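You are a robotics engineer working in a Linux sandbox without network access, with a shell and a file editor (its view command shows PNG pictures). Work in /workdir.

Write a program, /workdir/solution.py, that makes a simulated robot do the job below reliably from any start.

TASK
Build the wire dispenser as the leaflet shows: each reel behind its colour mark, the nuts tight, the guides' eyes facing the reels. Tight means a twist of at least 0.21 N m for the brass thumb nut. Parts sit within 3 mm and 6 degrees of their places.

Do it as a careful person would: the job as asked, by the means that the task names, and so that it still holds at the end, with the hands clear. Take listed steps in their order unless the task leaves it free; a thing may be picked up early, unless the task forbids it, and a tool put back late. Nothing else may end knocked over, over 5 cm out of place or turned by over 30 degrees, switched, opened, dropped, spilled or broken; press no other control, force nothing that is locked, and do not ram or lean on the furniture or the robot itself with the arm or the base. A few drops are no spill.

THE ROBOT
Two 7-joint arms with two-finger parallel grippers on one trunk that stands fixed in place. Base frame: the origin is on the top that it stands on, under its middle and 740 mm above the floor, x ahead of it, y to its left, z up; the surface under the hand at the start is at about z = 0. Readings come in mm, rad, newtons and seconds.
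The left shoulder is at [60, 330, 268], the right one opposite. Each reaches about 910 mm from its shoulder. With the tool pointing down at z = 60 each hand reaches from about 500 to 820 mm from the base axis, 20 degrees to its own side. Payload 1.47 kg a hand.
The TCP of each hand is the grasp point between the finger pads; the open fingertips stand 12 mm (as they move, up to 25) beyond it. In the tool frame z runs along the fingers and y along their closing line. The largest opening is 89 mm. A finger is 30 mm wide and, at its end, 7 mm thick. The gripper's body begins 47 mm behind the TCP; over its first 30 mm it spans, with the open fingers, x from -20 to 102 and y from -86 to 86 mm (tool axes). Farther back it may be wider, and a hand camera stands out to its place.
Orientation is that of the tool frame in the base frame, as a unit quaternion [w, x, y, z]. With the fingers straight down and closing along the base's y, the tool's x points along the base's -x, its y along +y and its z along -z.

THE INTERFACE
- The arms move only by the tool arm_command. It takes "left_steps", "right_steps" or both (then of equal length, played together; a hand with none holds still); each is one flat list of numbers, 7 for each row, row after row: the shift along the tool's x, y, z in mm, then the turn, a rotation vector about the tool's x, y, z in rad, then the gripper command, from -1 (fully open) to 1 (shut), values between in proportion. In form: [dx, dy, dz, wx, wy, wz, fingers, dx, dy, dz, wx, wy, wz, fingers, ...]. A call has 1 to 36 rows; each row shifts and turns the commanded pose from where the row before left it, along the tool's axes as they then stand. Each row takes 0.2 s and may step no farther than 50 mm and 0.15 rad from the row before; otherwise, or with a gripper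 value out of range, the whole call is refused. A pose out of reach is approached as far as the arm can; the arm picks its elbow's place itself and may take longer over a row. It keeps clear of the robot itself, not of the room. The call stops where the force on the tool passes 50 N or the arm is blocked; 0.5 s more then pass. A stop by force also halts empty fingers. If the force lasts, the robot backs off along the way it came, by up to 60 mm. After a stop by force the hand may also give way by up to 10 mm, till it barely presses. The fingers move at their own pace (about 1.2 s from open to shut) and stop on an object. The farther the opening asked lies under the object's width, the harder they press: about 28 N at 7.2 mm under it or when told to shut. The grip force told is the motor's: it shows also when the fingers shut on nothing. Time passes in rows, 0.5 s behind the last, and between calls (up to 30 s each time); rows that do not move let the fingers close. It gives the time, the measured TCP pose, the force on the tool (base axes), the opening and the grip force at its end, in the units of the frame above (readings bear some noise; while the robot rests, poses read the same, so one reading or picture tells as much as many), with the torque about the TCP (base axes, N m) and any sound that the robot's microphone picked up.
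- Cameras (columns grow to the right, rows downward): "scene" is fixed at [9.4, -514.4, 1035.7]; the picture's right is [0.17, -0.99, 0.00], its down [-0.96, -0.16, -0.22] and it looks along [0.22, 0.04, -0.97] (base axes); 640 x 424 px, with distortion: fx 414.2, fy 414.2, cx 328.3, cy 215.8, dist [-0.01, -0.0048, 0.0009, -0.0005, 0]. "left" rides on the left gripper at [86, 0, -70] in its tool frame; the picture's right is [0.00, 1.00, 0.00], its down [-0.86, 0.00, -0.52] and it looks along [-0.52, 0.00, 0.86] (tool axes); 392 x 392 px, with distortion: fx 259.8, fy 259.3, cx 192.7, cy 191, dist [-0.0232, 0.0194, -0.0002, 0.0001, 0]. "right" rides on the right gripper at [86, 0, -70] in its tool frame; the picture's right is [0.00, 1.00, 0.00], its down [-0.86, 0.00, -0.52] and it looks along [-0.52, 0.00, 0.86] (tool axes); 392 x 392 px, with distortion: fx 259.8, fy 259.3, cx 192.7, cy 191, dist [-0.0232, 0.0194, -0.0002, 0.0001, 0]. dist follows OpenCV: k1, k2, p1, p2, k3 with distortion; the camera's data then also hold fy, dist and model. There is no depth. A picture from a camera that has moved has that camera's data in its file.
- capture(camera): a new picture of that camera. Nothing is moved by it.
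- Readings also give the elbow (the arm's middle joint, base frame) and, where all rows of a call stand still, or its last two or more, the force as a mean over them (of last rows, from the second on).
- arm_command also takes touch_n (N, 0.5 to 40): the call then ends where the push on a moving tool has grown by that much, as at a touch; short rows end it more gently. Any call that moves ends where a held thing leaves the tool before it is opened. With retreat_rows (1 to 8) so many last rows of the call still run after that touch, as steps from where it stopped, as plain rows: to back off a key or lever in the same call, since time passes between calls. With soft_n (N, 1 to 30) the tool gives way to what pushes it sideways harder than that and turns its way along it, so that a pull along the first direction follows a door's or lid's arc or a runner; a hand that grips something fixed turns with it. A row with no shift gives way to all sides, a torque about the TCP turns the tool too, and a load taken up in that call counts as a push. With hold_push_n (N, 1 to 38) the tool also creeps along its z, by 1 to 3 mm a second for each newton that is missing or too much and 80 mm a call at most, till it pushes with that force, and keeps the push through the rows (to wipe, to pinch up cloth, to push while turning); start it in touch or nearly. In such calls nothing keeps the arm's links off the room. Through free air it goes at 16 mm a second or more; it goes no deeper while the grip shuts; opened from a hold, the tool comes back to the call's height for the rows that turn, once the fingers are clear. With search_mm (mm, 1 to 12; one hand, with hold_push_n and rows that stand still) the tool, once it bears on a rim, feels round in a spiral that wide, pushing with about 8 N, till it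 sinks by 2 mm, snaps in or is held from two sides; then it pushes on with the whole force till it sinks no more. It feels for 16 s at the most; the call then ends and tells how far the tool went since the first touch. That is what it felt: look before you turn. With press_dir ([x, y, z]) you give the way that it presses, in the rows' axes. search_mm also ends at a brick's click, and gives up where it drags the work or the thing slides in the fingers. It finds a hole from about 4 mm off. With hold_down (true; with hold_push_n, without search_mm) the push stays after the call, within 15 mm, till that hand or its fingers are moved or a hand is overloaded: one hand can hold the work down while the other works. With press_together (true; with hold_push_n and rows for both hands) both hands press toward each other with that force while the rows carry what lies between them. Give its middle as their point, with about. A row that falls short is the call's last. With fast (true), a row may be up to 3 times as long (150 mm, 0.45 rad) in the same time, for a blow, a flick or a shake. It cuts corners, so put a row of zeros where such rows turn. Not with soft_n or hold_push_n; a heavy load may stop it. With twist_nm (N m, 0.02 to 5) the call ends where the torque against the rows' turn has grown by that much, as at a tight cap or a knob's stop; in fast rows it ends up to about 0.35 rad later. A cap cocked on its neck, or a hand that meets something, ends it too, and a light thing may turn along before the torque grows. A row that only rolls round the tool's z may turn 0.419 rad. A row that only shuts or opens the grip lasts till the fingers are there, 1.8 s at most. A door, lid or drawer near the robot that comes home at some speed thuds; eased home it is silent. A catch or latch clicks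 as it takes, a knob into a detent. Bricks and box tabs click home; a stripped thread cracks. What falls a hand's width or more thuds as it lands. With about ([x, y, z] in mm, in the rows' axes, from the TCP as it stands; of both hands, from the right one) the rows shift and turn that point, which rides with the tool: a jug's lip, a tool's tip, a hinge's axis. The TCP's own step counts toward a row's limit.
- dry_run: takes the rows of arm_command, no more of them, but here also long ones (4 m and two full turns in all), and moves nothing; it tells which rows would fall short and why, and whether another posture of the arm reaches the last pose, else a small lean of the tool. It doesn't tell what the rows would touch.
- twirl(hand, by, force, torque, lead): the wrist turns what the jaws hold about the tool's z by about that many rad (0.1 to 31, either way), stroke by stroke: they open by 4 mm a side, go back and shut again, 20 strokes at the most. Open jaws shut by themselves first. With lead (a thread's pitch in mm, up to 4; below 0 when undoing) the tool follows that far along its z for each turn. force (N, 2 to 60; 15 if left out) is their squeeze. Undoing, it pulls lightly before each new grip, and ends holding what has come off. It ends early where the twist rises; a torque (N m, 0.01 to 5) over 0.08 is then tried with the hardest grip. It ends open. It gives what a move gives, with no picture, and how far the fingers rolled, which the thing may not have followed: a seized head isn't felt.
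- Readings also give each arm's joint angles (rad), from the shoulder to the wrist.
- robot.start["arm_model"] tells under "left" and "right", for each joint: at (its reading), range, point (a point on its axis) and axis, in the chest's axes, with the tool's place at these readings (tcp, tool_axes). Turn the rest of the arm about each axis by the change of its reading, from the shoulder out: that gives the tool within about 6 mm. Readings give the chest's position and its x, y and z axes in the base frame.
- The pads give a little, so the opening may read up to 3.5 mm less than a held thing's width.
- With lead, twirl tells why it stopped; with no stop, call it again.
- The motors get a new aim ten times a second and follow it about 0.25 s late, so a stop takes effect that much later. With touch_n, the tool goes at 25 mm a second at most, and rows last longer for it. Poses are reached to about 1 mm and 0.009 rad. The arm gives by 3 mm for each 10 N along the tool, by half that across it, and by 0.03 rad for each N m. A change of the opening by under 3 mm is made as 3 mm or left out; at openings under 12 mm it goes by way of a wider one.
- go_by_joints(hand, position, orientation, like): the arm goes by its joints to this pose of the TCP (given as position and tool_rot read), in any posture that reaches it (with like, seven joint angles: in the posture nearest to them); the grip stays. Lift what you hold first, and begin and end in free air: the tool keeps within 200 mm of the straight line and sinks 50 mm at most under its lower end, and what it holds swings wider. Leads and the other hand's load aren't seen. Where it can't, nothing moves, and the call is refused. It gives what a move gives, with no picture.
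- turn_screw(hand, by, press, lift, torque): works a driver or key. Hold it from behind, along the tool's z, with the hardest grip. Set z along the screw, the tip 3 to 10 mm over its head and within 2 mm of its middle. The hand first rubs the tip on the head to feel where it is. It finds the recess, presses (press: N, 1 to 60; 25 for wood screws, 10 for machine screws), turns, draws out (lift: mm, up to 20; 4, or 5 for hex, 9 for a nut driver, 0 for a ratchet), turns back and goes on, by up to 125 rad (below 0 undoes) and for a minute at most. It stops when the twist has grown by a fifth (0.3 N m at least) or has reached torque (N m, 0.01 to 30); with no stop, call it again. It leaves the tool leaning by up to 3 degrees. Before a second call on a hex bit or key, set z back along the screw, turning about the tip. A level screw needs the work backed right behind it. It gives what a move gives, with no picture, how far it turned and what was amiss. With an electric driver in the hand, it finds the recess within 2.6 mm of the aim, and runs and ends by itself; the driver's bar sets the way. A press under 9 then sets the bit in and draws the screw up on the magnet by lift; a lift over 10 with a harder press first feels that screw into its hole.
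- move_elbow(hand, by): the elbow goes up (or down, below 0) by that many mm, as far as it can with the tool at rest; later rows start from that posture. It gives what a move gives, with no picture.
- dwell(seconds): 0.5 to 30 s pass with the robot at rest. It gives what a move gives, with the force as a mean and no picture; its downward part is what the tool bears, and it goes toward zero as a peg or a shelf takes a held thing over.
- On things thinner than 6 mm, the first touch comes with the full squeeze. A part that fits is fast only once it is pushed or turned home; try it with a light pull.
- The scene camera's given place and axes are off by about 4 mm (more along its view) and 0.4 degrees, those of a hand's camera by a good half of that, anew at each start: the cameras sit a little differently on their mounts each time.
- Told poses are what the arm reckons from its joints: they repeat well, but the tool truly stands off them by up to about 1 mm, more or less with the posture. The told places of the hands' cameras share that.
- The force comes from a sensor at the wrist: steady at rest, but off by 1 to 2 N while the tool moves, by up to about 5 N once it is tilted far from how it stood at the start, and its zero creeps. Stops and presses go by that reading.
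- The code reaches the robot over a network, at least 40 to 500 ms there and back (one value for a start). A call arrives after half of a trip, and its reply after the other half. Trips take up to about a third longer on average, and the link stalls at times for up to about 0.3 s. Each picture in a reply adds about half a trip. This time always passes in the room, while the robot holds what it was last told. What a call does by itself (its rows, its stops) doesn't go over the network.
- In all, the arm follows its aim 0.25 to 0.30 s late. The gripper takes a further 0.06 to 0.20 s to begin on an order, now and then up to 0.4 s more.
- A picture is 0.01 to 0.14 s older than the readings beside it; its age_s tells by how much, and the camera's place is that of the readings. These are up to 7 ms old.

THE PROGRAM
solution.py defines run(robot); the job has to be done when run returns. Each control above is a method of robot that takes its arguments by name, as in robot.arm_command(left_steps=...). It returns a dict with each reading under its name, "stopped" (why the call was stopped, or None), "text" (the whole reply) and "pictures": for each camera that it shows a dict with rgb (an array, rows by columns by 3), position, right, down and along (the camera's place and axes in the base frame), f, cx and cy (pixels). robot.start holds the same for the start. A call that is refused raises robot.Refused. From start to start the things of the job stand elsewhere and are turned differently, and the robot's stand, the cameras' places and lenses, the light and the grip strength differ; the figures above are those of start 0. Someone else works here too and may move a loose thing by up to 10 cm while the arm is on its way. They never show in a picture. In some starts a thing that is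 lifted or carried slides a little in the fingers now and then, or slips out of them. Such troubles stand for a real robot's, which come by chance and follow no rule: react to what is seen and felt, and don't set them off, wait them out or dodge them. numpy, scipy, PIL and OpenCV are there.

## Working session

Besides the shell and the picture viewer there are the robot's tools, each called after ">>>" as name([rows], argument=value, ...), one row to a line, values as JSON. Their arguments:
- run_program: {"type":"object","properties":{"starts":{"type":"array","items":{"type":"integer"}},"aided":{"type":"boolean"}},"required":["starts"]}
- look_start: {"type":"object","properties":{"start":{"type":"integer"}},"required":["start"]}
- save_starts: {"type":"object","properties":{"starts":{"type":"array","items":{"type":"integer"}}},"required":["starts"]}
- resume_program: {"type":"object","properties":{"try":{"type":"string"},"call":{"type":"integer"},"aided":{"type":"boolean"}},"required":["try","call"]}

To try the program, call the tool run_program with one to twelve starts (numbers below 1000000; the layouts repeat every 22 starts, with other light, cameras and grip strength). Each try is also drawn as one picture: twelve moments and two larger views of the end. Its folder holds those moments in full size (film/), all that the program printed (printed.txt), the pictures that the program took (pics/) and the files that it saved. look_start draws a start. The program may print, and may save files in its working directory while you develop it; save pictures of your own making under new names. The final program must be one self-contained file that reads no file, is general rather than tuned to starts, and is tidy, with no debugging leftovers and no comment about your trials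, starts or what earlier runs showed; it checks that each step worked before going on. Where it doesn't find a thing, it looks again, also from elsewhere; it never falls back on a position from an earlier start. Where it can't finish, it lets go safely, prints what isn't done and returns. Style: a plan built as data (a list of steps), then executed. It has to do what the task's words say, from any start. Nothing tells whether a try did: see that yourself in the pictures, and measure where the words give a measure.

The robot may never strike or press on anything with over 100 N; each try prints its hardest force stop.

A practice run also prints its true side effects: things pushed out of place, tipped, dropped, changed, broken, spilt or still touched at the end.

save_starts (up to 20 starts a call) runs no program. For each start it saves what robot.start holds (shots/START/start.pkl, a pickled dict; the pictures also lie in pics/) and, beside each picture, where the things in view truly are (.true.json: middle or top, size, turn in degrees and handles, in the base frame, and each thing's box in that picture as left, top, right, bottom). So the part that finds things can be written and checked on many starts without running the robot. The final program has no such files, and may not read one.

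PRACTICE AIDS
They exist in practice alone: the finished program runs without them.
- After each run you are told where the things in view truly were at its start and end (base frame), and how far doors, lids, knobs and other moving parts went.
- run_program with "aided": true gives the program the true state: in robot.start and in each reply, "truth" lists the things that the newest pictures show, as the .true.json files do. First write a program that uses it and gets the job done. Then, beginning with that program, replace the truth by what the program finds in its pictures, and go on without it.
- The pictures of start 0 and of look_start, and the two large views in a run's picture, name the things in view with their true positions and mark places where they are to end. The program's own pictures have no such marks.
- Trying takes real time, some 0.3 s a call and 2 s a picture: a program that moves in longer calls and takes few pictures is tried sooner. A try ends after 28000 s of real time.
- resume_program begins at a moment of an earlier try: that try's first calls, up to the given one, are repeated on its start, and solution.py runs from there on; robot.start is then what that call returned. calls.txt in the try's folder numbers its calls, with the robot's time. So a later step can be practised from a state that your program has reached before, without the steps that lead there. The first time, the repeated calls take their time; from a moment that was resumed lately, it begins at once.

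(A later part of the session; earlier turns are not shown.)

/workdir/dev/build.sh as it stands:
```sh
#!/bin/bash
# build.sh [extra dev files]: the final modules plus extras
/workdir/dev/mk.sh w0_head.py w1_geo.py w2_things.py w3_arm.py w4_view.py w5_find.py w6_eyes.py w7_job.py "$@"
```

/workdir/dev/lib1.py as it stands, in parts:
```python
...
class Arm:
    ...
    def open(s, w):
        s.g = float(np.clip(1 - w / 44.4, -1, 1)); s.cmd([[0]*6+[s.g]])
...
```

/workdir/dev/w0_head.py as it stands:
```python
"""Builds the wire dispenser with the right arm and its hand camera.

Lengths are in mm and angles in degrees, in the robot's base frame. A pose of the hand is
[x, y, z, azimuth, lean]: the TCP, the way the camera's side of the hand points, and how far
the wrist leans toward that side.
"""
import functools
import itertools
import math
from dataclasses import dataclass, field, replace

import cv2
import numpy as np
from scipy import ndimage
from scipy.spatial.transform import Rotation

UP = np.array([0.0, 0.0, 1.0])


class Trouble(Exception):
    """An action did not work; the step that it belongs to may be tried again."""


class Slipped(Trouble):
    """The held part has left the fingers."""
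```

```bash
cd /workdir; cat dev/w7_job.py
```

```text
# ---------------------------------------------------------------- the job

GAP = 8.0               # between each open finger and a part
LEANS = (-60.0, 35.0)   # how far the hand can lean with its fingertips at the table
SOCKET_RADIUS = 141.0   # a guide can be put into a socket this far from the column
TORQUE = 0.34           # N m, on a nut
ATTEMPTS = 5


def grasps(part):
    """Poses that take a standing part, with the lowest corner of the fingertips at its kind's height."""
    kind = part.kind
    azimuths = part.yaw + np.array([0, 180]) if kind is GUIDE else np.arange(0, 360, 15)
    for lean in (0, 12, 24):
        corner = min(9.0, lean / 2)
        anchor = part.foot + UP * (kind.tips + (15 - corner) * math.sin(math.radians(lean)))
        for azimuth in azimuths:
            yield np.r_[anchor - tool_axes(azimuth, lean) @ [corner, 0, fingertip(kind.width)], azimuth, lean]


def righting_grasps(part, width):
    """Poses that take a fallen part across its axis, so that leaning the hand turns it toward upright."""
    anchor = part.middle if part.kind in REELS.values() else max(part.solids(), key=lambda solid: solid.girth).middle
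    azimuths = bearing(part.axes[:, 2]) + np.arange(0, 360, 180 if part.tilt < 170 else 15)
    for azimuth, lean in itertools.product(azimuths, (LEANS[0], -55, -40, -20, 0, 15, 30, LEANS[1])):
        for depth, corner in ((12, 0), (6, 0), (5, 6), (4, 9), (3, 11.5)):
            on_pad = [corner * np.sign(lean), 0, fingertip(width) - depth]
            pose = np.r_[anchor - tool_axes(azimuth, lean) @ on_pad, azimuth, lean]
            if hand_at(pose, width)[:, 2].min() > 0.2:
                yield pose
                break


def upright_lean(held):
    """The lean of the hand at which a held part stands upright."""
    return math.degrees(math.atan2(-held.axes[0, 2], -held.axes[2, 2]))


def holding(held, foot, azimuth):
    """The pose that stands a held part upright with its foot there."""
    lean = upright_lean(held)
    return np.r_[foot - tool_axes(azimuth, lean) @ held.foot, azimuth, lean]


class Job:
    def __init__(self, robot):
        self.arm, self.bench = Arm(robot), Bench()
        self.eyes = Eyes(self.arm, self.bench)
        self.held = None        # the part in the fingers, in the tool's frame
        self.width = 0.0        # what it measures between them

    def room(self, pose, opening, solids):
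        """How far the hand stays from the solids, the table and the arm's column."""
        points = hand_at(pose, opening)
        column = np.linalg.norm(points[:, :2] - self.arm.column[:2], axis=1).min() - COLUMN_ROOM
        return min(clearance(points, solids, 10.0), column + 2, 10.0 if points[:, 2].min() > 0 else -1.0)

    def go_over(self, poses, opening, solids, flipped=None, penalty=lambda pose: 0.0):
        """Goes above the best of the poses that the arm can come straight down to, and returns that pose."""
        def cost(entry):
            room, pose = entry
            _, turn, joint = self.arm.swing_to(pose)
            return penalty(pose) + 0.3 * abs(pose[4]) - room + max(0, abs(joint) - 115) / 10 + abs(turn) / 90

        roomy = [(room, pose) for pose in poses if (room := self.room(pose, opening, solids)) > 1.5]
        if roomy:
            for _ in self.arm.postures(self.arm.must_flip(roomy[0][1]) or flipped):
                for _, pose in sorted(roomy, key=cost)[:4]:
                    if self.arm.travel(raised(pose, CRUISE), [pose]):
                        return pose
        raise Trouble('no room for the hand')

    def choose(self, kind):
        """The loose part of a kind that stands best and has most room round it."""
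        parts = [part for part in self.bench.loose if part.kind is kind]
        if not parts:
            raise Trouble('no %s is to be seen' % kind.name)
        return min(parts, key=lambda part: part.tilt - clearance(part.middle[None], self.bench.solids(but=part), 60.0))

    def take(self, part, flipped):
        """Grips a loose part and lifts it, looking on the way down that it is still there."""
        def poses():
            return righting_grasps(part, width) if part.tilt > 1 else grasps(part)

        def tilt_left(pose):
            lean = upright_lean(part.moved(np.zeros(3), tool_axes(*pose[3:]).T))
            return abs(lean - np.clip(lean, *LEANS))

        arm, name = self.arm, part.kind.name
        width = 2 * GUIDE.radius if part.kind is GUIDE and abs(part.axes[2, 1]) > 0.7 else part.kind.width
        arm.grip(OPEN)
        pose = self.go_over(poses(), width + 2 * GAP, self.bench.solids(but=part), flipped, tilt_left)
        for _ in range(2):
            if not self.eyes.find_again(part):
                raise Trouble('the %s is not where it was' % name)
            pose = min(poses(), key=lambda other: abs(wrap(other[3] - pose[3])) + abs(other[4] - pose[4]))
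            arm.grip(width + 2 * GAP)
            arm.settle(raised(pose, pose[2] + 45))
        if not arm.move(pose, touch_n=6):
            raise Trouble('the fingers met something on their way to the %s' % name)
        arm.settle(pose)
        arm.grip(0)
        if not -8.5 < arm.opening - width < 2.5:
            arm.grip(width + 2 * GAP)
            raise Trouble('the fingers did not close on the %s' % name)
        self.bench.loose.remove(part)
        self.held, self.width = part.moved(-arm.position @ arm.axes, arm.axes.T), width
        self.held.foot[1] = 0
        arm.move(raised(pose, pose[2] + 20), step=10)
        arm.rise()

    def holds(self):
        return self.held is not None and self.arm.opening > self.width - 8.5

    def let_go(self):
        self.arm.grip(self.width + 2 * GAP)
        self.held = None
        self.arm.rise()

    def put_down(self):
        """Sets the held part on a free place of the table, as near to upright as the hand can turn it."""
        arm, solids = self.arm, self.bench.solids()
        places = [arm.column + radius * heading(side) for radius in (290, 340, 390) for side in range(-65, 50, 8)]
        places.sort(key=lambda place: -clearance(place[None], solids, 200.0))
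        lean = np.clip(upright_lean(self.held), *LEANS)
        points = np.vstack([hand_points(round(self.width)), self.held.hull])
        poses = []
        for place, turn in itertools.product(places[:4], range(0, 360, 30)):
            azimuth = bearing(place - arm.column) + turn
            axes = tool_axes(azimuth, lean)
            pose = np.r_[(place - axes @ self.held.middle)[:2], 1 - (points @ axes[2]).min(), azimuth, lean]
            if 280 < arm.radius(pose[:3] - 300 * axes[:, 2]) < 520:
                poses.append(pose)
        pose = self.go_over(poses, self.width + 2 * GAP, solids)
        arm.move(raised(pose, pose[2] + 25))
        arm.move(raised(pose, pose[2] - 3), step=3, touch_n=3)
        self.let_go()

    def aim(self, leeway):
        """Sees afresh where the base stands and how far the held part has slid."""
        view = self.eyes.look()
        if not self.holds():
            raise Slipped('the part has left the fingers')
        if self.held.kind is not GUIDE and not self.eyes.find_held(self.held, view):
            raise Trouble('the %s lies askew in the fingers' % self.held.kind.name)
        return self.eyes.find_base(view, leeway, self.held)

    def put_in(self, lane):
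        """Lowers the held part over its spindle, or into its socket, as far as the hand can follow."""
        arm, bench, kind = self.arm, self.bench, self.held.kind
        entry = SOCKET_TOP if kind is GUIDE else SPINDLE_TOP

        def at(height, turn):
            return holding(self.held, raised(bench.base.seat(kind, lane).foot, height), bench.base.yaw + turn)

        def goal():
            palm = hand_at(at(0, 0), 60)[np.abs(hand_points(60)[:, 1]) < 10, 2].min()
            return kind.seat if kind is GUIDE else max(kind.seat + THREAD_LENGTH * (kind is NUT), SPINDLE_TOP + 4 - palm)

        place = bench.base.seat(kind, lane).foot
        poses = [at(goal(), turn) for turn in range(0, 360, 180 if kind is GUIDE else 15)]
        solids = [solid for solid in bench.solids() if kind is GUIDE or apart(solid.middle, place) > 1]
        turn = self.go_over(poses, kind.width + 2 * GAP, solids)[3] - bench.base.yaw
        if not self.aim(3):
            raise Trouble('the base is not where it was')
        arm.settle(at(entry + 16, turn))
        self.aim(1)
        arm.settle(at(entry + 16, turn))
        low, bears = at(goal(), turn), goal() < kind.seat + 0.1 or kind is NUT
        if arm.move(at(entry + 3, turn), touch_n=5):
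            arm.settle(at(entry + 3, turn))
            arm.move(raised(low, low[2] - 2 * bears), touch_n=5)
        for _ in range(3):
            if arm.position[2] - low[2] < 2:
                return
            if not bears:
                arm.rise(low[2] + 80)
            found = arm.feel_in(7, 4)
            if kind is GUIDE and found:
                return
            if kind is not GUIDE:
                self.aim(1)
                low = at(goal(), turn)
        if arm.position[2] - low[2] >= 2:
            raise Trouble('the %s does not go in' % kind.name)

    def empty_hand(self):
        self.arm.rise()
        if self.holds():
            self.put_down()
        self.held = None
        self.arm.grip(OPEN)

    def attempt(self, name, action, arguments):
        """Carries out a step of the plan, taking stock again after each trouble; False where it cannot be done."""
        for count in range(ATTEMPTS):
            try:
                if count:
                    self.empty_hand()
                    self.eyes.survey()
                action(self, *arguments)
                return True
            except (Trouble, self.arm.robot.Refused) as trouble:
                print('%s: %s' % (name, trouble))
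        return False

    # The steps of the plan.

    def get_ready(self):
        self.arm.park_other()
        self.arm.take_posture(False)
        self.eyes.survey()

    def mount(self, kind, lane):
        """Fetches a part, standing it up first if it has fallen over, and puts it in its place."""
        part = self.choose(kind)
        for _ in range(3):
            if part.tilt > 1:
                self.take(part, None)
                self.put_down()
                self.eyes.survey()
                part = self.choose(kind)
        if part.tilt > 1:
            raise Trouble('the %s does not stand up' % kind.name)
        self.take(part, self.arm.must_flip(self.bench.base.seat(kind, lane).foot) or (False if kind is NUT else None))
        try:
            self.put_in(lane)
        except Slipped:
            print('The %s has slipped out of the fingers.' % kind.name)
        self.let_go()
        self.bench.fitted.append((kind, lane))
        if not self.eyes.shows(kind, lane, THREAD_LENGTH * (kind is NUT)):
            self.bench.fitted.pop()
            raise Trouble('the %s is not in its place' % kind.name)

    def mount_reel(self, lane):
        self.mount(REELS[self.bench.marks[lane]], lane)

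    def tighten(self, lane):
        """Runs a nut down till two tries in a row end at the torque, and looks that it is down."""
        arm, bench = self.arm, self.bench
        foot, opening = bench.base.seat(NUT, lane).foot, NUT.width + 2 * GAP
        place = foot + UP * (8.5 + fingertip(NUT.width))
        if arm.flipped:
            arm.take_posture(False)
        arm.grip(opening)
        solids = [solid for solid in bench.solids() if apart(solid.middle, foot) > 1]
        pose = self.go_over([np.r_[place, azimuth, 0] for azimuth in range(0, 360, 15)], opening, solids, False)
        if not arm.move(pose, touch_n=6):
            raise Trouble('the fingers met something on their way to the nut')
        stops = 0
        for _ in range(7):
            arm.settle(np.r_[place, arm.pose[3], 0])
            arm.twirl(by=15.0, force=15, lead=THREAD_PITCH, torque=TORQUE)
            stops = stops + 1 if 'torque asked' in str(arm.reading['stopped']) else 0
            if stops > 1:
                break
        arm.grip(opening)
        arm.rise()
        if stops < 2 or not self.eyes.shows(NUT, lane):
            raise Trouble('the nut is not tight')

    def make_room(self):
        """Slides the base, by a reel, till the hand can get to all sockets past the arm's column."""
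        arm, bench = self.arm, self.bench
        for _ in range(3):
            sockets = [bench.base.seat(GUIDE, lane).foot for lane in range(3)]
            lane = int(np.argmin([arm.radius(socket) for socket in sockets]))
            if arm.radius(sockets[lane]) >= SOCKET_RADIUS:
                return
            way = bench.base.axes[:, 1]
            length = next(length for length in itertools.count() if arm.radius(sockets[lane] + length * way) > SOCKET_RADIUS + 5)
            reel = bench.base.seat(REELS[bench.marks[lane]], lane)
            solids = [solid for solid in bench.solids() if apart(solid.middle, reel.foot) > 1]
            opening = reel.kind.width + 2 * GAP
            arm.grip(opening)
            poses = [np.r_[reel.foot[:2], 55, bench.base.yaw + turn, 0] for turn in (0, 15, -15, 180, 165, 195)]
            pose = self.go_over(poses, opening, solids)
            if not arm.move(pose, touch_n=6):
                raise Trouble('the fingers met something on their way to the reel')
            arm.grip(0)
            arm.move(np.r_[pose[:3] + way * (length + 8), pose[3:]], step=3)
            arm.settle(np.r_[arm.position[:2], pose[2:]])
            arm.grip(opening)
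            arm.rise()
            arm.grip(OPEN)
            self.eyes.survey()


def each_lane(name, action, *arguments):
    return [('%s %d' % (name, lane + 1), action, (*arguments, lane)) for lane in range(3)]


PLAN = [('find the kit', Job.get_ready, ()),
        *each_lane('brake hub', Job.mount, BRAKE),
        *each_lane('reel', Job.mount_reel),
        *each_lane('clamp hub', Job.mount, CLAMP),
        ('make room for the guides', Job.make_room, ()),
        *itertools.chain(*zip(each_lane('nut', Job.mount, NUT), each_lane('tighten nut', Job.tighten))),
        *each_lane('guide', Job.mount, GUIDE)]


def run(robot):
    job = Job(robot)
    for done, step in enumerate(PLAN):
        if not job.attempt(*step):
            job.attempt('let go', Job.empty_hand, ())
            print('Not done: %s.' % ', '.join(name for name, _, _ in PLAN[done:]))
            return
    print('The dispenser is built.')
```

```bash
cd /workdir; dev/build.sh x_dev.py; python -c "
import ast,sys
ast.parse(open('solution.py').read())"; python -m pyflakes solution.py 2>&1 | head -20
```

```text
python3.13: No module named pyflakes
```

>>> run_program(starts=[22,24,29], aided=true)

```text
start 22: the program ran to its end; ended at 1773 s after 733 calls; force stops 0; side effects: none; picture: runs/020_start22/film.png
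truly, at the start (base frame, mm): dispenser base middle [226.0, -464.0, 46.0], turned -81.0 degrees; brake hub middle [404.0, -386.0, 9.0], turned 173.0 degrees; yellow wire reel middle [394.0, -250.0, 23.0], turned -174.0 degrees; clamp hub middle [156.0, -650.0, 9.0], turned 179.0 degrees; wire guide middle [368.0, -458.0, 30.0], turned -90.0 degrees; brake hub middle [317.0, -288.0, 9.0], turned 172.0 degrees; white wire reel middle [242.0, -278.0, 23.0], turned 163.0 degrees; clamp hub middle [285.0, -675.0, 9.0], turned -176.0 degrees; wire guide middle [368.0, -510.0, 30.0], turned -90.0 degrees; brake hub middle [404.0, -165.0, 9.0], turned -177.0 degrees; blue wire reel middle [228.0, -191.0, 23.0], turned 166.0 degrees; clamp hub middle [347.0, -610.0, 9.0], turned -180.0 degrees; wire guide middle [368.0, -562.0, 30.0], turned -90.0 degrees; brass thumb nut middle [146.0, -704.0, 7.0], turned 157.0 degrees; brass thumb nut middle [229.0, -725.0, 7.0], turned 174.0 degrees; brass thumb nut middle [401.0, -631.0, 7.0], turned -166.0 degrees
truly, at the end (base frame, mm): dispenser base middle [242.0, -457.0, 46.0], turned -90.0 degrees; yellow wire reel middle [271.0, -369.0, 45.0], turned 179.0 degrees; clamp hub middle [270.0, -457.0, 69.0], turned 166.0 degrees; brake hub middle [270.0, -369.0, 21.0], turned 177.0 degrees; white wire reel middle [269.0, -457.0, 45.0], turned 150.0 degrees; clamp hub middle [270.0, -369.0, 69.0], turned 180.0 degrees; wire guide middle [196.0, -481.0, 27.0], turned 90.0 degrees; brake hub middle [270.0, -457.0, 21.0], turned -175.0 degrees; blue wire reel middle [271.0, -544.0, 45.0], turned 151.0 degrees; clamp hub middle [270.0, -545.0, 69.0], turned 165.0 degrees; wire guide middle [195.0, -416.0, 20.0], turned -90.0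 degrees; brass thumb nut middle [270.0, -457.0, 85.0], turned 134.0 degrees; brass thumb nut middle [270.0, -369.0, 85.0], turned 148.0 degrees; brass thumb nut middle [271.0, -545.0, 85.0], turned 162.0 degrees; leaflet middle [541.0, -387.0, 133.0], turned -91.0 degrees; small latch lock middle [360.0, 210.0, 19.0], turned -90.0 degrees
The wire guide has slipped out of the fingers.
guide 2: the wire guide is not in its place
guide 3: no room for the hand
guide 3: no room for the hand
guide 3: no room for the hand
guide 3: no room for the hand
guide 3: no room for the hand
Not done: guide 3.

start 24: the program ran to its end; ended at 1201 s after 544 calls; force stops 0; side effects: none; picture: runs/020_start24/film.png
truly, at the start (base frame, mm): dispenser base middle [262.0, -466.0, 46.0], turned -85.0 degrees; brake hub middle [418.0, -421.0, 9.0], turned -175.0 degrees; yellow wire reel middle [314.0, -252.0, 23.0], turned -176.0 degrees; clamp hub middle [191.0, -669.0, 9.0], turned 167.0 degrees; wire guide middle [368.0, -458.0, 30.0], turned -90.0 degrees; brake hub middle [410.0, -285.0, 9.0], turned -147.0 degrees; white wire reel middle [204.0, -266.0, 23.0], turned -163.0 degrees; clamp hub middle [249.0, -637.0, 9.0], turned 170.0 degrees; wire guide middle [368.0, -510.0, 30.0], turned -90.0 degrees; brake hub middle [335.0, -139.0, 9.0], turned 166.0 degrees; blue wire reel middle [92.0, -235.0, 23.0], turned -165.0 degrees; clamp hub middle [326.0, -634.0, 9.0], turned 175.0 degrees; wire guide middle [368.0, -562.0, 30.0], turned -90.0 degrees; brass thumb nut middle [222.0, -729.0, 7.0], turned 157.0 degrees; brass thumb nut middle [287.0, -699.0, 7.0], turned -179.0 degrees; brass thumb nut middle [425.0, -574.0, 7.0], turned 177.0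 degrees
truly, at the end (base frame, mm): dispenser base middle [262.0, -466.0, 46.0], turned -85.0 degrees; brake hub middle [298.0, -552.0, 21.0], turned -168.0 degrees; yellow wire reel middle [283.0, -376.0, 45.0], turned -171.0 degrees; wire guide middle [209.0, -382.0, 38.0], turned -85.0 degrees; brake hub middle [290.0, -463.0, 21.0], turned -146.0 degrees; white wire reel middle [290.0, -464.0, 45.0], turned -157.0 degrees; clamp hub middle [298.0, -552.0, 69.0], turned 178.0 degrees; wire guide middle [224.0, -557.0, 38.0], turned -86.0 degrees; brake hub middle [283.0, -376.0, 21.0], turned 171.0 degrees; blue wire reel middle [298.0, -551.0, 45.0], turned 65.0 degrees; clamp hub middle [290.0, -464.0, 69.0], turned -177.0 degrees; wire guide middle [217.0, -470.0, 38.0], turned -85.0 degrees; brass thumb nut middle [290.0, -464.0, 85.0], turned 168.0 degrees; brass thumb nut middle [298.0, -551.0, 85.0], turned 152.0 degrees; small latch lock middle [360.0, 210.0, 19.0], turned -90.0 degrees; leaflet middle [529.0, 350.0, 133.0], turned -90.0 degrees
The dispenser is built.

start 29: the program ran to its end; ended at 1251 s after 617 calls; force stops 0; side effects: none; picture: runs/020_start29/film.png
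truly, at the start (base frame, mm): dispenser base middle [208.0, -446.0, 46.0], turned -84.0 degrees; brake hub middle [340.0, -410.0, 9.0], turned -180.0 degrees; yellow wire reel middle [388.0, -247.0, 23.0], turned -178.0 degrees; clamp hub middle [95.0, -616.0, 9.0], turned 162.0 degrees; wire guide middle [368.0, -458.0, 30.0], turned -90.0 degrees; brake hub middle [350.0, -321.0, 9.0], turned -170.0 degrees; white wire reel middle [238.0, -267.0, 23.0], turned -173.0 degrees; clamp hub middle [278.0, -622.0, 9.0], turned -178.0 degrees; wire guide middle [368.0, -510.0, 30.0], turned -90.0 degrees; brake hub middle [318.0, -132.0, 9.0], turned 168.0 degrees; blue wire reel middle [187.0, -186.0, 23.0], turned 179.0 degrees; clamp hub middle [286.0, -691.0, 9.0], turned 175.0 degrees; wire guide middle [368.0, -562.0, 30.0], turned -90.0 degrees; brass thumb nut middle [199.0, -689.0, 7.0], turned -171.0 degrees; brass thumb nut middle [227.0, -738.0, 7.0], turned 178.0 degrees; brass thumb nut middle [350.0, -705.0, 7.0], turned 175.0 degrees
truly, at the end (base frame, mm): dispenser base middle [236.0, -437.0, 46.0], turned -98.0 degrees; yellow wire reel middle [276.0, -353.0, 45.0], turned -173.0 degrees; clamp hub middle [276.0, -353.0, 69.0], turned 170.0 degrees; wire guide middle [202.0, -343.0, 38.0], turned -98.0 degrees; brake hub middle [263.0, -440.0, 21.0], turned -178.0 degrees; white wire reel middle [262.0, -441.0, 45.0], turned 180.0 degrees; clamp hub middle [263.0, -441.0, 69.0], turned 176.0 degrees; wire guide middle [179.0, -518.0, 38.0], turned -98.0 degrees; brake hub middle [276.0, -353.0, 21.0], turned 170.0 degrees; blue wire reel middle [251.0, -527.0, 45.0], turned 155.0 degrees; clamp hub middle [251.0, -528.0, 69.0], turned 166.0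 degrees; wire guide middle [190.0, -430.0, 38.0], turned -98.0 degrees; brass thumb nut middle [275.0, -353.0, 85.0], turned 170.0 degrees; brass thumb nut middle [263.0, -441.0, 85.0], turned 140.0 degrees; brass thumb nut middle [252.0, -528.0, 85.0], turned 145.0 degrees; small latch lock middle [360.0, 210.0, 19.0], turned -90.0 degrees
nut 1: the brass thumb nut is not where it was
The dispenser is built.
```

```bash
cd /workdir; ls runs/020_start22 | head -20; ls runs/020_start22 | wc -l; cat runs/020_start24/trace.txt | cut -c1-220 | head -150
```

```text
calls.txt
film
film.png
pics
printed.txt
solution.py
trace.txt
v001.pkl
v002.pkl
v003.pkl
v004.pkl
v005.pkl
v006.pkl
v007.pkl
v008.pkl
v009.pkl
v010.pkl
v011.pkl
v012.pkl
v013.pkl
145
== find the kit t 0.0 call 0
  take_posture False -> None 
  search_base [v1 v2 v3 v4 v5] -> True <base [ 262.1 -465.9] -85.1>
  survey -> None v9 <base [ 262.4 -465.9] -85.1> mount [ 0.3 -1.5  2.1  0.2  0.0 -0.2] ('yellow', 'white', 'blue')
     yello[314, -252, 0] white[204, -265, 0] blue [91, -235, 0] wire [368, -458, 4] wire [368, -562, 4] wire [368, -510, 4] brake[336, -139, 0] brake[418, -421, 0] brake[411, -284, 0] clamp[326, -634, 0] clamp[192, -668,
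== brake hub 1 t 37.0 call 30
  go_over 58.00 [. . . . . . . . .] None -> [ 335.6 -138.7   25.7  285.0    0.0] [ 0.1 -0.4  0.5  2.6  0.2  0.9  1.7]
  find_again <brake hub [ 335.0 -139.2    0.0] tilt 0 yaw 0> -> True v10 q 0.93
  find_again <brake hub [ 335.5 -139.8    0.0] tilt 0 yaw 0> -> True v11 q 0.86
  take <brake hub [ 335.5 -139.8    0.0] tilt 0 yaw 0> None -> None w 42.0
  go_over [[ 282.8 -375.6   48.1  -85.1   -0.2] [ 282.8 -375.6   48.1  -70.1   -0.2] [ 282.7 -375.7   48.1  -55.1   -0.2] [ 282.7 -375.7   48.1  -40.1   -0.2] [ 282.6 -375.8   48.1  -25.1   -0.2] [ 282.6 -375.8   48.1  -
  find_held <brake hub [ 0.2  0.0 25.4] tilt 180 yaw -75> v12 -> True 
  find_base v12 3 <brake hub [ 0.2  0.0 25.4] tilt 180 yaw -75> -> True <base [ 262.7 -465.7] -85.0> q 1.00
  find_held <brake hub [ 0.2  0.0 25.4] tilt 180 yaw -75> v13 -> True 
  find_base v13 1 <brake hub [ 0.2  0.0 25.4] tilt 180 yaw -75> -> True <base [ 262.6 -465.9] -85.0> q 0.99
  put_in 0 -> None foot [ 0.5 -0.4 10.0]
  find_base v14 2 -> True <base [ 262.6 -465.8] -85.1> q 0.99
  shows brake hub 0 0.00 -> True v14 q 0.84
== brake hub 2 t 85.4 call 60
  go_over 58.00 [. . . . . . . . .] None -> [ 410.7 -284.0   25.7  315.0    0.0] [ 0.1 -0.3  0.1  2.5  0.0  0.9  0.9]
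  find_again <brake hub [ 410.3 -284.3    0.0] tilt 0 yaw 0> -> True v15 q 0.89
  find_again <brake hub [ 410.8 -284.9    0.0] tilt 0 yaw 0> -> True v16 q 0.72
  take <brake hub [ 410.8 -284.9    0.0] tilt 0 yaw 0> None -> None w 40.7
  go_over [[ 290.6 -463.7   48.0  -85.1   -0.0] [ 290.6 -463.7   48.0  -70.1   -0.0] [ 290.7 -463.7   48.0  -55.1   -0.0] [ 290.8 -463.6   48.0  -40.1   -0.0] [ 290.8 -463.5   48.0  -25.1   -0.0] [ 290.8 -463.5   48.0  -
  find_held <brake hub [-0.3  0.0 25.8] tilt 180 yaw -45> v17 -> True 
  find_base v17 3 <brake hub [-0.3  0.0 25.8] tilt 180 yaw -45> -> True <base [ 262.5 -466.0] -85.1> q 0.99
  find_held <brake hub [-0.3  0.0 25.8] tilt 180 yaw -45> v18 -> True 
  find_base v18 1 <brake hub [-0.3  0.0 25.8] tilt 180 yaw -45> -> True <base [ 262.6 -466.1] -85.1> q 0.94
  put_in 1 -> None foot [0.3 0.1 9.8]
  find_base v19 2 -> True <base [ 262.2 -465.9] -85.1> q 0.99
  shows brake hub 1 0.00 -> True v19 q 0.86
== brake hub 3 t 120.3 call 91
  go_over 58.00 [. . . . . . . . .] None -> [ 417.8 -421.1   25.7  240.0    0.0] [-0.3 -0.3  0.1  2.5  0.0  0.9  1.8]
  find_again <brake hub [ 418.2 -421.3    0.0] tilt 0 yaw 0> -> True v20 q 0.95
  find_again <brake hub [ 418.1 -422.1    0.0] tilt 0 yaw 0> -> True v21 q 0.82
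  take <brake hub [ 418.1 -422.1    0.0] tilt 0 yaw 0> None -> None w 41.6
  go_over [[ 297.6 -550.8   48.1  -85.1   -0.3] [ 297.5 -550.8   48.1  -70.1   -0.3] [ 297.4 -550.8   48.1  -55.1   -0.3] [ 297.4 -550.9   48.1  -40.1   -0.3] [ 297.3 -551.0   48.1  -25.1   -0.3] [ 297.3 -551.1   48.1  -
  find_held <brake hub [ 0.3  0.0 25.5] tilt 180 yaw -120> v22 -> True 
  find_base v22 3 <brake hub [ 0.3  0.0 25.5] tilt 180 yaw -120> -> True <base [ 262.0 -466.2] -85.1> q 0.94
  find_held <brake hub [ 0.3  0.0 25.5] tilt 180 yaw -120> v23 -> True 
  find_base v23 1 <brake hub [ 0.3  0.0 25.5] tilt 180 yaw -120> -> True <base [ 262.0 -466.5] -85.1> q 0.90
  put_in 2 -> None foot [-0.2 -0.8 10.4]
  find_base v24 2 -> True <base [ 262.5 -466.4] -85.1> q 0.96
  shows brake hub 2 0.00 -> True v24 q 1.00
== reel 1 t 153.2 call 118
  go_over 72.00 [. . . . . . . . .] None -> [ 314.3 -251.9   39.6  270.0    0.0] [ 0.0 -0.7  0.3  2.8  0.2  1.0  1.7]
  find_again <yellow wire reel [ 314.0 -252.1    0.0] tilt 0 yaw 0> -> True v25 q 0.86
  find_again <yellow wire reel [ 314.5 -252.8    0.0] tilt 0 yaw 0> -> True v26 q 0.81
  take <yellow wire reel [ 314.5 -252.8    0.0] tilt 0 yaw 0> None -> None w 56.0
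  go_over [[ 283.0 -376.7   61.7  -85.1   -0.2] [ 283.0 -376.7   61.7  -70.1   -0.2] [ 283.1 -376.6   61.7  -55.1   -0.2] [ 283.2 -376.6   61.7  -40.1   -0.2] [ 283.2 -376.5   61.7  -25.1   -0.2] [ 283.2 -376.4   61.7  -
  find_held <yellow wire reel [-0.5  0.0 39.7] tilt 180 yaw -90> v27 -> True 
  find_base v27 3 <yellow wire reel [-0.5  0.0 39.7] tilt 180 yaw -90> -> True <base [ 262.6 -465.8] -85.1> q 0.97
  find_held <yellow wire reel [-0.5  0.0 39.7] tilt 180 yaw -90> v28 -> True 
  find_base v28 1 <yellow wire reel [-0.5  0.0 39.7] tilt 180 yaw -90> -> True <base [ 262.5 -466.0] -85.1> q 1.00
   call 145 arm_command [ 283.6 -376.5   61.9] stopped in row 3 (right hand): the force on the tool changed by as much as was asked
  put_in 0 -> None foot [ 0.7 -0.4  0.2]
  find_base v29 2 -> True <base [ 262.5 -465.7] -85.1> q 0.98
  shows yellow wire reel 0 0.00 -> True v29 q 0.98
== reel 2 t 187.7 call 148
  take_posture True -> None 
  go_over 72.00 [. . . . . . . . .] None -> [ 203.6 -265.4   39.6  255.0    0.0] [ 0.8 -0.5 -0.2  2.7  3.0 -0.9 -0.7]
  find_again <white wire reel [ 204.4 -265.1    0.0] tilt 0 yaw 0> -> True v30 q 0.92
  find_again <white wire reel [ 204.4 -266.4    0.0] tilt 0 yaw 0> -> True v31 q 0.80
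  take <white wire reel [ 204.4 -266.4    0.0] tilt 0 yaw 0> None -> None w 56.0
  go_over [[ 290.4 -463.6   61.9  -85.1    0.1] [ 290.5 -463.6   61.9  -70.1    0.1] [ 290.6 -463.5   61.9  -55.1    0.1] [ 290.6 -463.5   61.9  -40.1    0.1] [ 290.6 -463.4   61.9  -25.1    0.1] [ 290.7 -463.4   61.9  -
  find_held <white wire reel [-0.2  0.0 39.9] tilt 180 yaw -105> v32 -> True 
  find_base v32 3 <white wire reel [-0.2  0.0 39.9] tilt 180 yaw -105> -> True <base [ 263.1 -466.2] -85.1> q 1.00
  find_held <white wire reel [-0.2  0.0 39.9] tilt 180 yaw -105> v33 -> True 
  find_base v33 1 <white wire reel [-0.2  0.0 39.9] tilt 180 yaw -105> -> True <base [ 263.0 -466.2] -85.1> q 0.99
   call 176 arm_command [ 290.4 -463.9   62.0] stopped in row 3 (right hand): the force on the tool changed by as much as was asked
  put_in 1 -> None foot [-0.4  0.1  0.1]
  find_base v34 2 -> True <base [ 262.9 -465.9] -85.1> q 1.00
  shows white wire reel 1 0.00 -> True v34 q 0.94
== reel 3 t 229.6 call 179
  go_over 72.00 [. . . . . . . . .] None -> [  91.8 -234.0   43.8   60.0   24.0] [ 2.5 -0.7 -1.1  2.7  2.8 -1.2 -2.3]
  find_again <blue wire reel [  90.7 -234.1    0.0] tilt 0 yaw 0> -> True v35 q 0.87
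  find_again <blue wire reel [  91.2 -233.6    0.0] tilt 0 yaw 0> -> True v36 q 0.70
  take <blue wire reel [  91.2 -233.6    0.0] tilt 0 yaw 0> None -> None w 54.0
  go_over [[ 298.4 -551.8   85.5  -85.1   24.3] [ 298.5 -551.8   85.5  -70.1   24.3] [ 298.7 -551.7   85.5  -55.1   24.3] [ 298.8 -551.6   85.5  -40.1   24.3] [ 298.9 -551.5   85.5  -25.1   24.3] [ 298.9 -551.3   85.5  -
  find_held <blue wire reel [17.5  0.0 40.2] tilt 156 yaw 62> v37 -> True 
  find_base v37 3 <blue wire reel [17.5  0.0 40.2] tilt 156 yaw 62> -> True <base [ 262.7 -465.7] -85.2> q 0.99
  find_held <blue wire reel [17.5  0.0 40.2] tilt 156 yaw 62> v38 -> True 
  find_base v38 1 <blue wire reel [17.5  0.0 40.2] tilt 156 yaw 62> -> True <base [ 262.8 -466.0] -85.2> q 0.94
  put_in 2 -> None foot [-0.4 -0.6 20.3]
  find_base v39 2 -> True <base [ 262.8 -465.4] -85.1> q 0.88
  shows blue wire reel 2 0.00 -> True v39 q 0.88
== clamp hub 1 t 272.2 call 212
  go_over 50.00 [. . . . . . . . .] None -> [ 191.7 -668.2   33.4  255.0    0.0] [ 0.9 -0.6 -1.8  2.0  2.5 -1.1 -1.9]
  find_again <clamp hub [ 191.9 -669.2    0.0] tilt 0 yaw 0> -> True v40 q 0.94
  find_again <clamp hub [ 191.9 -669.5    0.0] tilt 0 yaw 0> -> True v41 q 0.96
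  take <clamp hub [ 191.9 -669.5    0.0] tilt 0 yaw 0> None -> None w 34.0
  go_over [[ 283.2 -375.4   93.6  -85.1   -0.2] [ 283.2 -375.4   93.6  -70.1   -0.2] [ 283.2 -375.4   93.6  -55.1   -0.2] [ 283.3 -375.3   93.6  -40.1   -0.2] [ 283.3 -375.3   93.6  -25.1   -0.2] [ 283.3 -375.3   93.6  -
  find_held <clamp hub [-0.2  0.0 33.6] tilt 180 yaw -105> v42 -> True 
  find_base v42 3 <clamp hub [-0.2  0.0 33.6] tilt 180 yaw -105> -> True <base [ 262.9 -465.9] -85.1> q 1.00
  find_held <clamp hub [-0.2  0.0 33.6] tilt 180 yaw -105> v43 -> True 
  find_base v43 1 <clamp hub [-0.2  0.0 33.6] tilt 180 yaw -105> -> True <base [ 263.1 -465.9] -85.0> q 1.00
   call 238 arm_command [ 283.0 -376.1   94.0] stopped in row 2 (right hand): the force on the tool changed by as much as was asked
  put_in 0 -> None foot [-0.3 -0.3  0.4]
  find_base v44 2 -> True <base [ 263.2 -465.8] -85.0> q 1.00
  shows clamp hub 0 0.00 -> True v44 q 0.82
== clamp hub 2 t 304.3 call 241
  go_over 50.00 [. . . . . . . . .] None -> [ 326.3 -633.7   33.4  255.0    0.0] [ 1.4 -0.7 -1.9  1.9  2.5 -1.2 -1.5]
  find_again <clamp hub [ 326.6 -634.2    0.0] tilt 0 yaw 0> -> True v45 q 0.95
  find_again <clamp hub [ 326.6 -634.9    0.0] tilt 0 yaw 0> -> True v46 q 0.97
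  take <clamp hub [ 326.6 -634.9    0.0] tilt 0 yaw 0> None -> None w 33.2
  go_over [[ 291.1 -463.5   93.7  -85.0   -0.4] [ 291.1 -463.5   93.7  -70.0   -0.4] [ 291.2 -463.5   93.7  -55.0   -0.4] [ 291.2 -463.4   93.7  -40.0   -0.4] [ 291.2 -463.4   93.7  -25.0   -0.4] [ 291.2 -463.4   93.7  -
  find_held <clamp hub [-0.4  0.0 33.7] tilt 180 yaw -105> v47 -> True 
  find_base v47 3 <clamp hub [-0.4  0.0 33.7] tilt 180 yaw -105> -> True <base [ 262.9 -466.0] -85.1> q 0.99
  find_held <clamp hub [-0.4  0.0 33.7] tilt 180 yaw -105> v48 -> True 
  find_base v48 1 <clamp hub [-0.4  0.0 33.7] tilt 180 yaw -105> -> True <base [ 262.9 -466.3] -85.1> q 1.00
   call 268 arm_command [ 289.8 -465.0  123.6] stopped in row 1 (right hand): the force on the tool changed by as much as was asked
   call 269 arm_command [ 290.9 -465.7   93.4] the right tool went since the first touch: [0.5, -0.9, -0.2] | stopped in row 3 (right hand): it sank and bears again, or is held from two sides
  feel_in 7 4 -> True 
  find_held <clamp hub [-0.4  0.0 33.7] tilt 180 yaw -105> v49 -> True 
  find_base v49 1 <clamp hub [-0.4  0.0 33.7] tilt 180 yaw -105> -> True <base [ 262.9 -466.4] -85.0> q 0.97
  put_in 1 -> None foot [ 0.3 -1.5 -0.3]
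  find_base v50 2 -> True <base [ 263.0 -466.0] -85.1> q 1.00
  shows clamp hub 1 0.00 -> True v50 q 0.87
== clamp hub 3 t 344.2 call 273
  go_over 50.00 [. . . . . . . . .] None -> [ 248.9 -636.6   33.4  255.0    0.0] [ 1.1 -0.6 -1.7  2.0  2.5 -1.1 -1.6]
  find_again <clamp hub [ 249.3 -637.4    0.0] tilt 0 yaw 0> -> True v51 q 0.96
  find_again <clamp hub [ 249.1 -638.1    0.0] tilt 0 yaw 0> -> True v52 q 0.97
  take <clamp hub [ 249.1 -638.1    0.0] tilt 0 yaw 0> None -> None w 33.6
  go_over [[ 298.5 -551.2   93.9  -85.1   -0.1] [ 298.4 -551.2   93.9  -70.1   -0.1] [ 298.4 -551.2   93.9  -55.1   -0.1] [ 298.4 -551.2   93.9  -40.1   -0.1] [ 298.4 -551.2   93.9  -25.1   -0.1] [ 298.4 -551.3   93.9  -
  find_held <clamp hub [ 0.1  0.0 33.9] tilt 180 yaw -105> v53 -> True 
  find_base v53 3 <clamp hub [ 0.1  0.0 33.9] tilt 180 yaw -105> -> True <base [ 262.6 -466.6] -85.1> q 0.98
  find_held <clamp hub [ 0.1  0.0 33.9] tilt 180 yaw -105> v54 -> True 
  find_base v54 1 <clamp hub [ 0.1  0.0 33.9] tilt 180 yaw -105> -> True <base [ 262.6 -466.5] -85.1> q 0.95
   call 300 arm_command [ 298.6 -551.3  104.2] stopped in row 1 (right hand): the force on the tool changed by as much as was asked
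   call 301 arm_command [ 298.5 -553.1   93.5] the right tool went since the first touch: [0.1, -1.5, -0.3] | stopped in row 3 (right hand): it sank and bears again, or is held from two sides
  feel_in 7 4 -> True 
  find_held <clamp hub [ 0.1  0.0 33.9] tilt 180 yaw -105> v55 -> True 
  find_base v55 1 <clamp hub [ 0.1  0.0 33.9] tilt 180 yaw -105> -> True <base [ 262.5 -466.8] -85.0> q 0.99
  put_in 2 -> None foot [ 0.2 -1.0 -0.4]
  find_base v56 2 -> True <base [ 262.7 -466.6] -85.1> q 0.97
  shows clamp hub 2 0.00 -> True v56 q 0.85
== make room for the guides t 382.2 call 305
== nut 1 t 382.2 call 305
  take_posture False -> None 
  go_over 46.00 [. . . . . . . . .] False -> [ 222.0 -729.2   28.7  225.0    0.0] [-0.4 -0.1 -0.7  2.3 -0.1  0.9  1.2]
  find_again <brass thumb nut [ 221.6 -729.5    0.0] tilt 0 yaw 0> -> True v57 q 0.94
  find_again <brass thumb nut [ 221.7 -729.8    0.0] tilt 0 yaw 0> -> True v58 q 0.90
  take <brass thumb nut [ 221.7 -729.8    0.0] tilt 0 yaw 0> False -> None w 27.6
  go_over [[ 283.1 -376.5  113.4  -85.1    0.0] [ 283.1 -376.5  113.4  -70.1    0.0] [ 283.0 -376.5  113.4  -55.1    0.0] [ 283.0 -376.5  113.4  -40.1    0.0] [ 283.0 -376.5  113.4  -25.1    0.0] [ 283.0 -376.5  113.4  -
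  find_held <brass thumb nut [ 0.1  0.0 28.4] tilt 180 yaw -135> v59 -> True 
  find_base v59 3 <brass thumb nut [ 0.1  0.0 28.4] tilt 180 yaw -135> -> True <base [ 262.2 -465.8] -85.0> q 1.00
  find_held <brass thumb nut [ 0.1  0.0 28.4] tilt 180 yaw -135> v60 -> True 
  find_base v60 1 <brass thumb nut [ 0.1  0.0 28.4] tilt 180 yaw -135> -> True <base [ 262.3 -466.0] -85.0> q 1.00
   call 336 arm_command [ 282.9 -376.2  113.5] stopped in row 2 (right hand): the force on the tool changed by as much as was asked
  put_in 0 -> None foot [ 0.4 -0.2  7.1]
```

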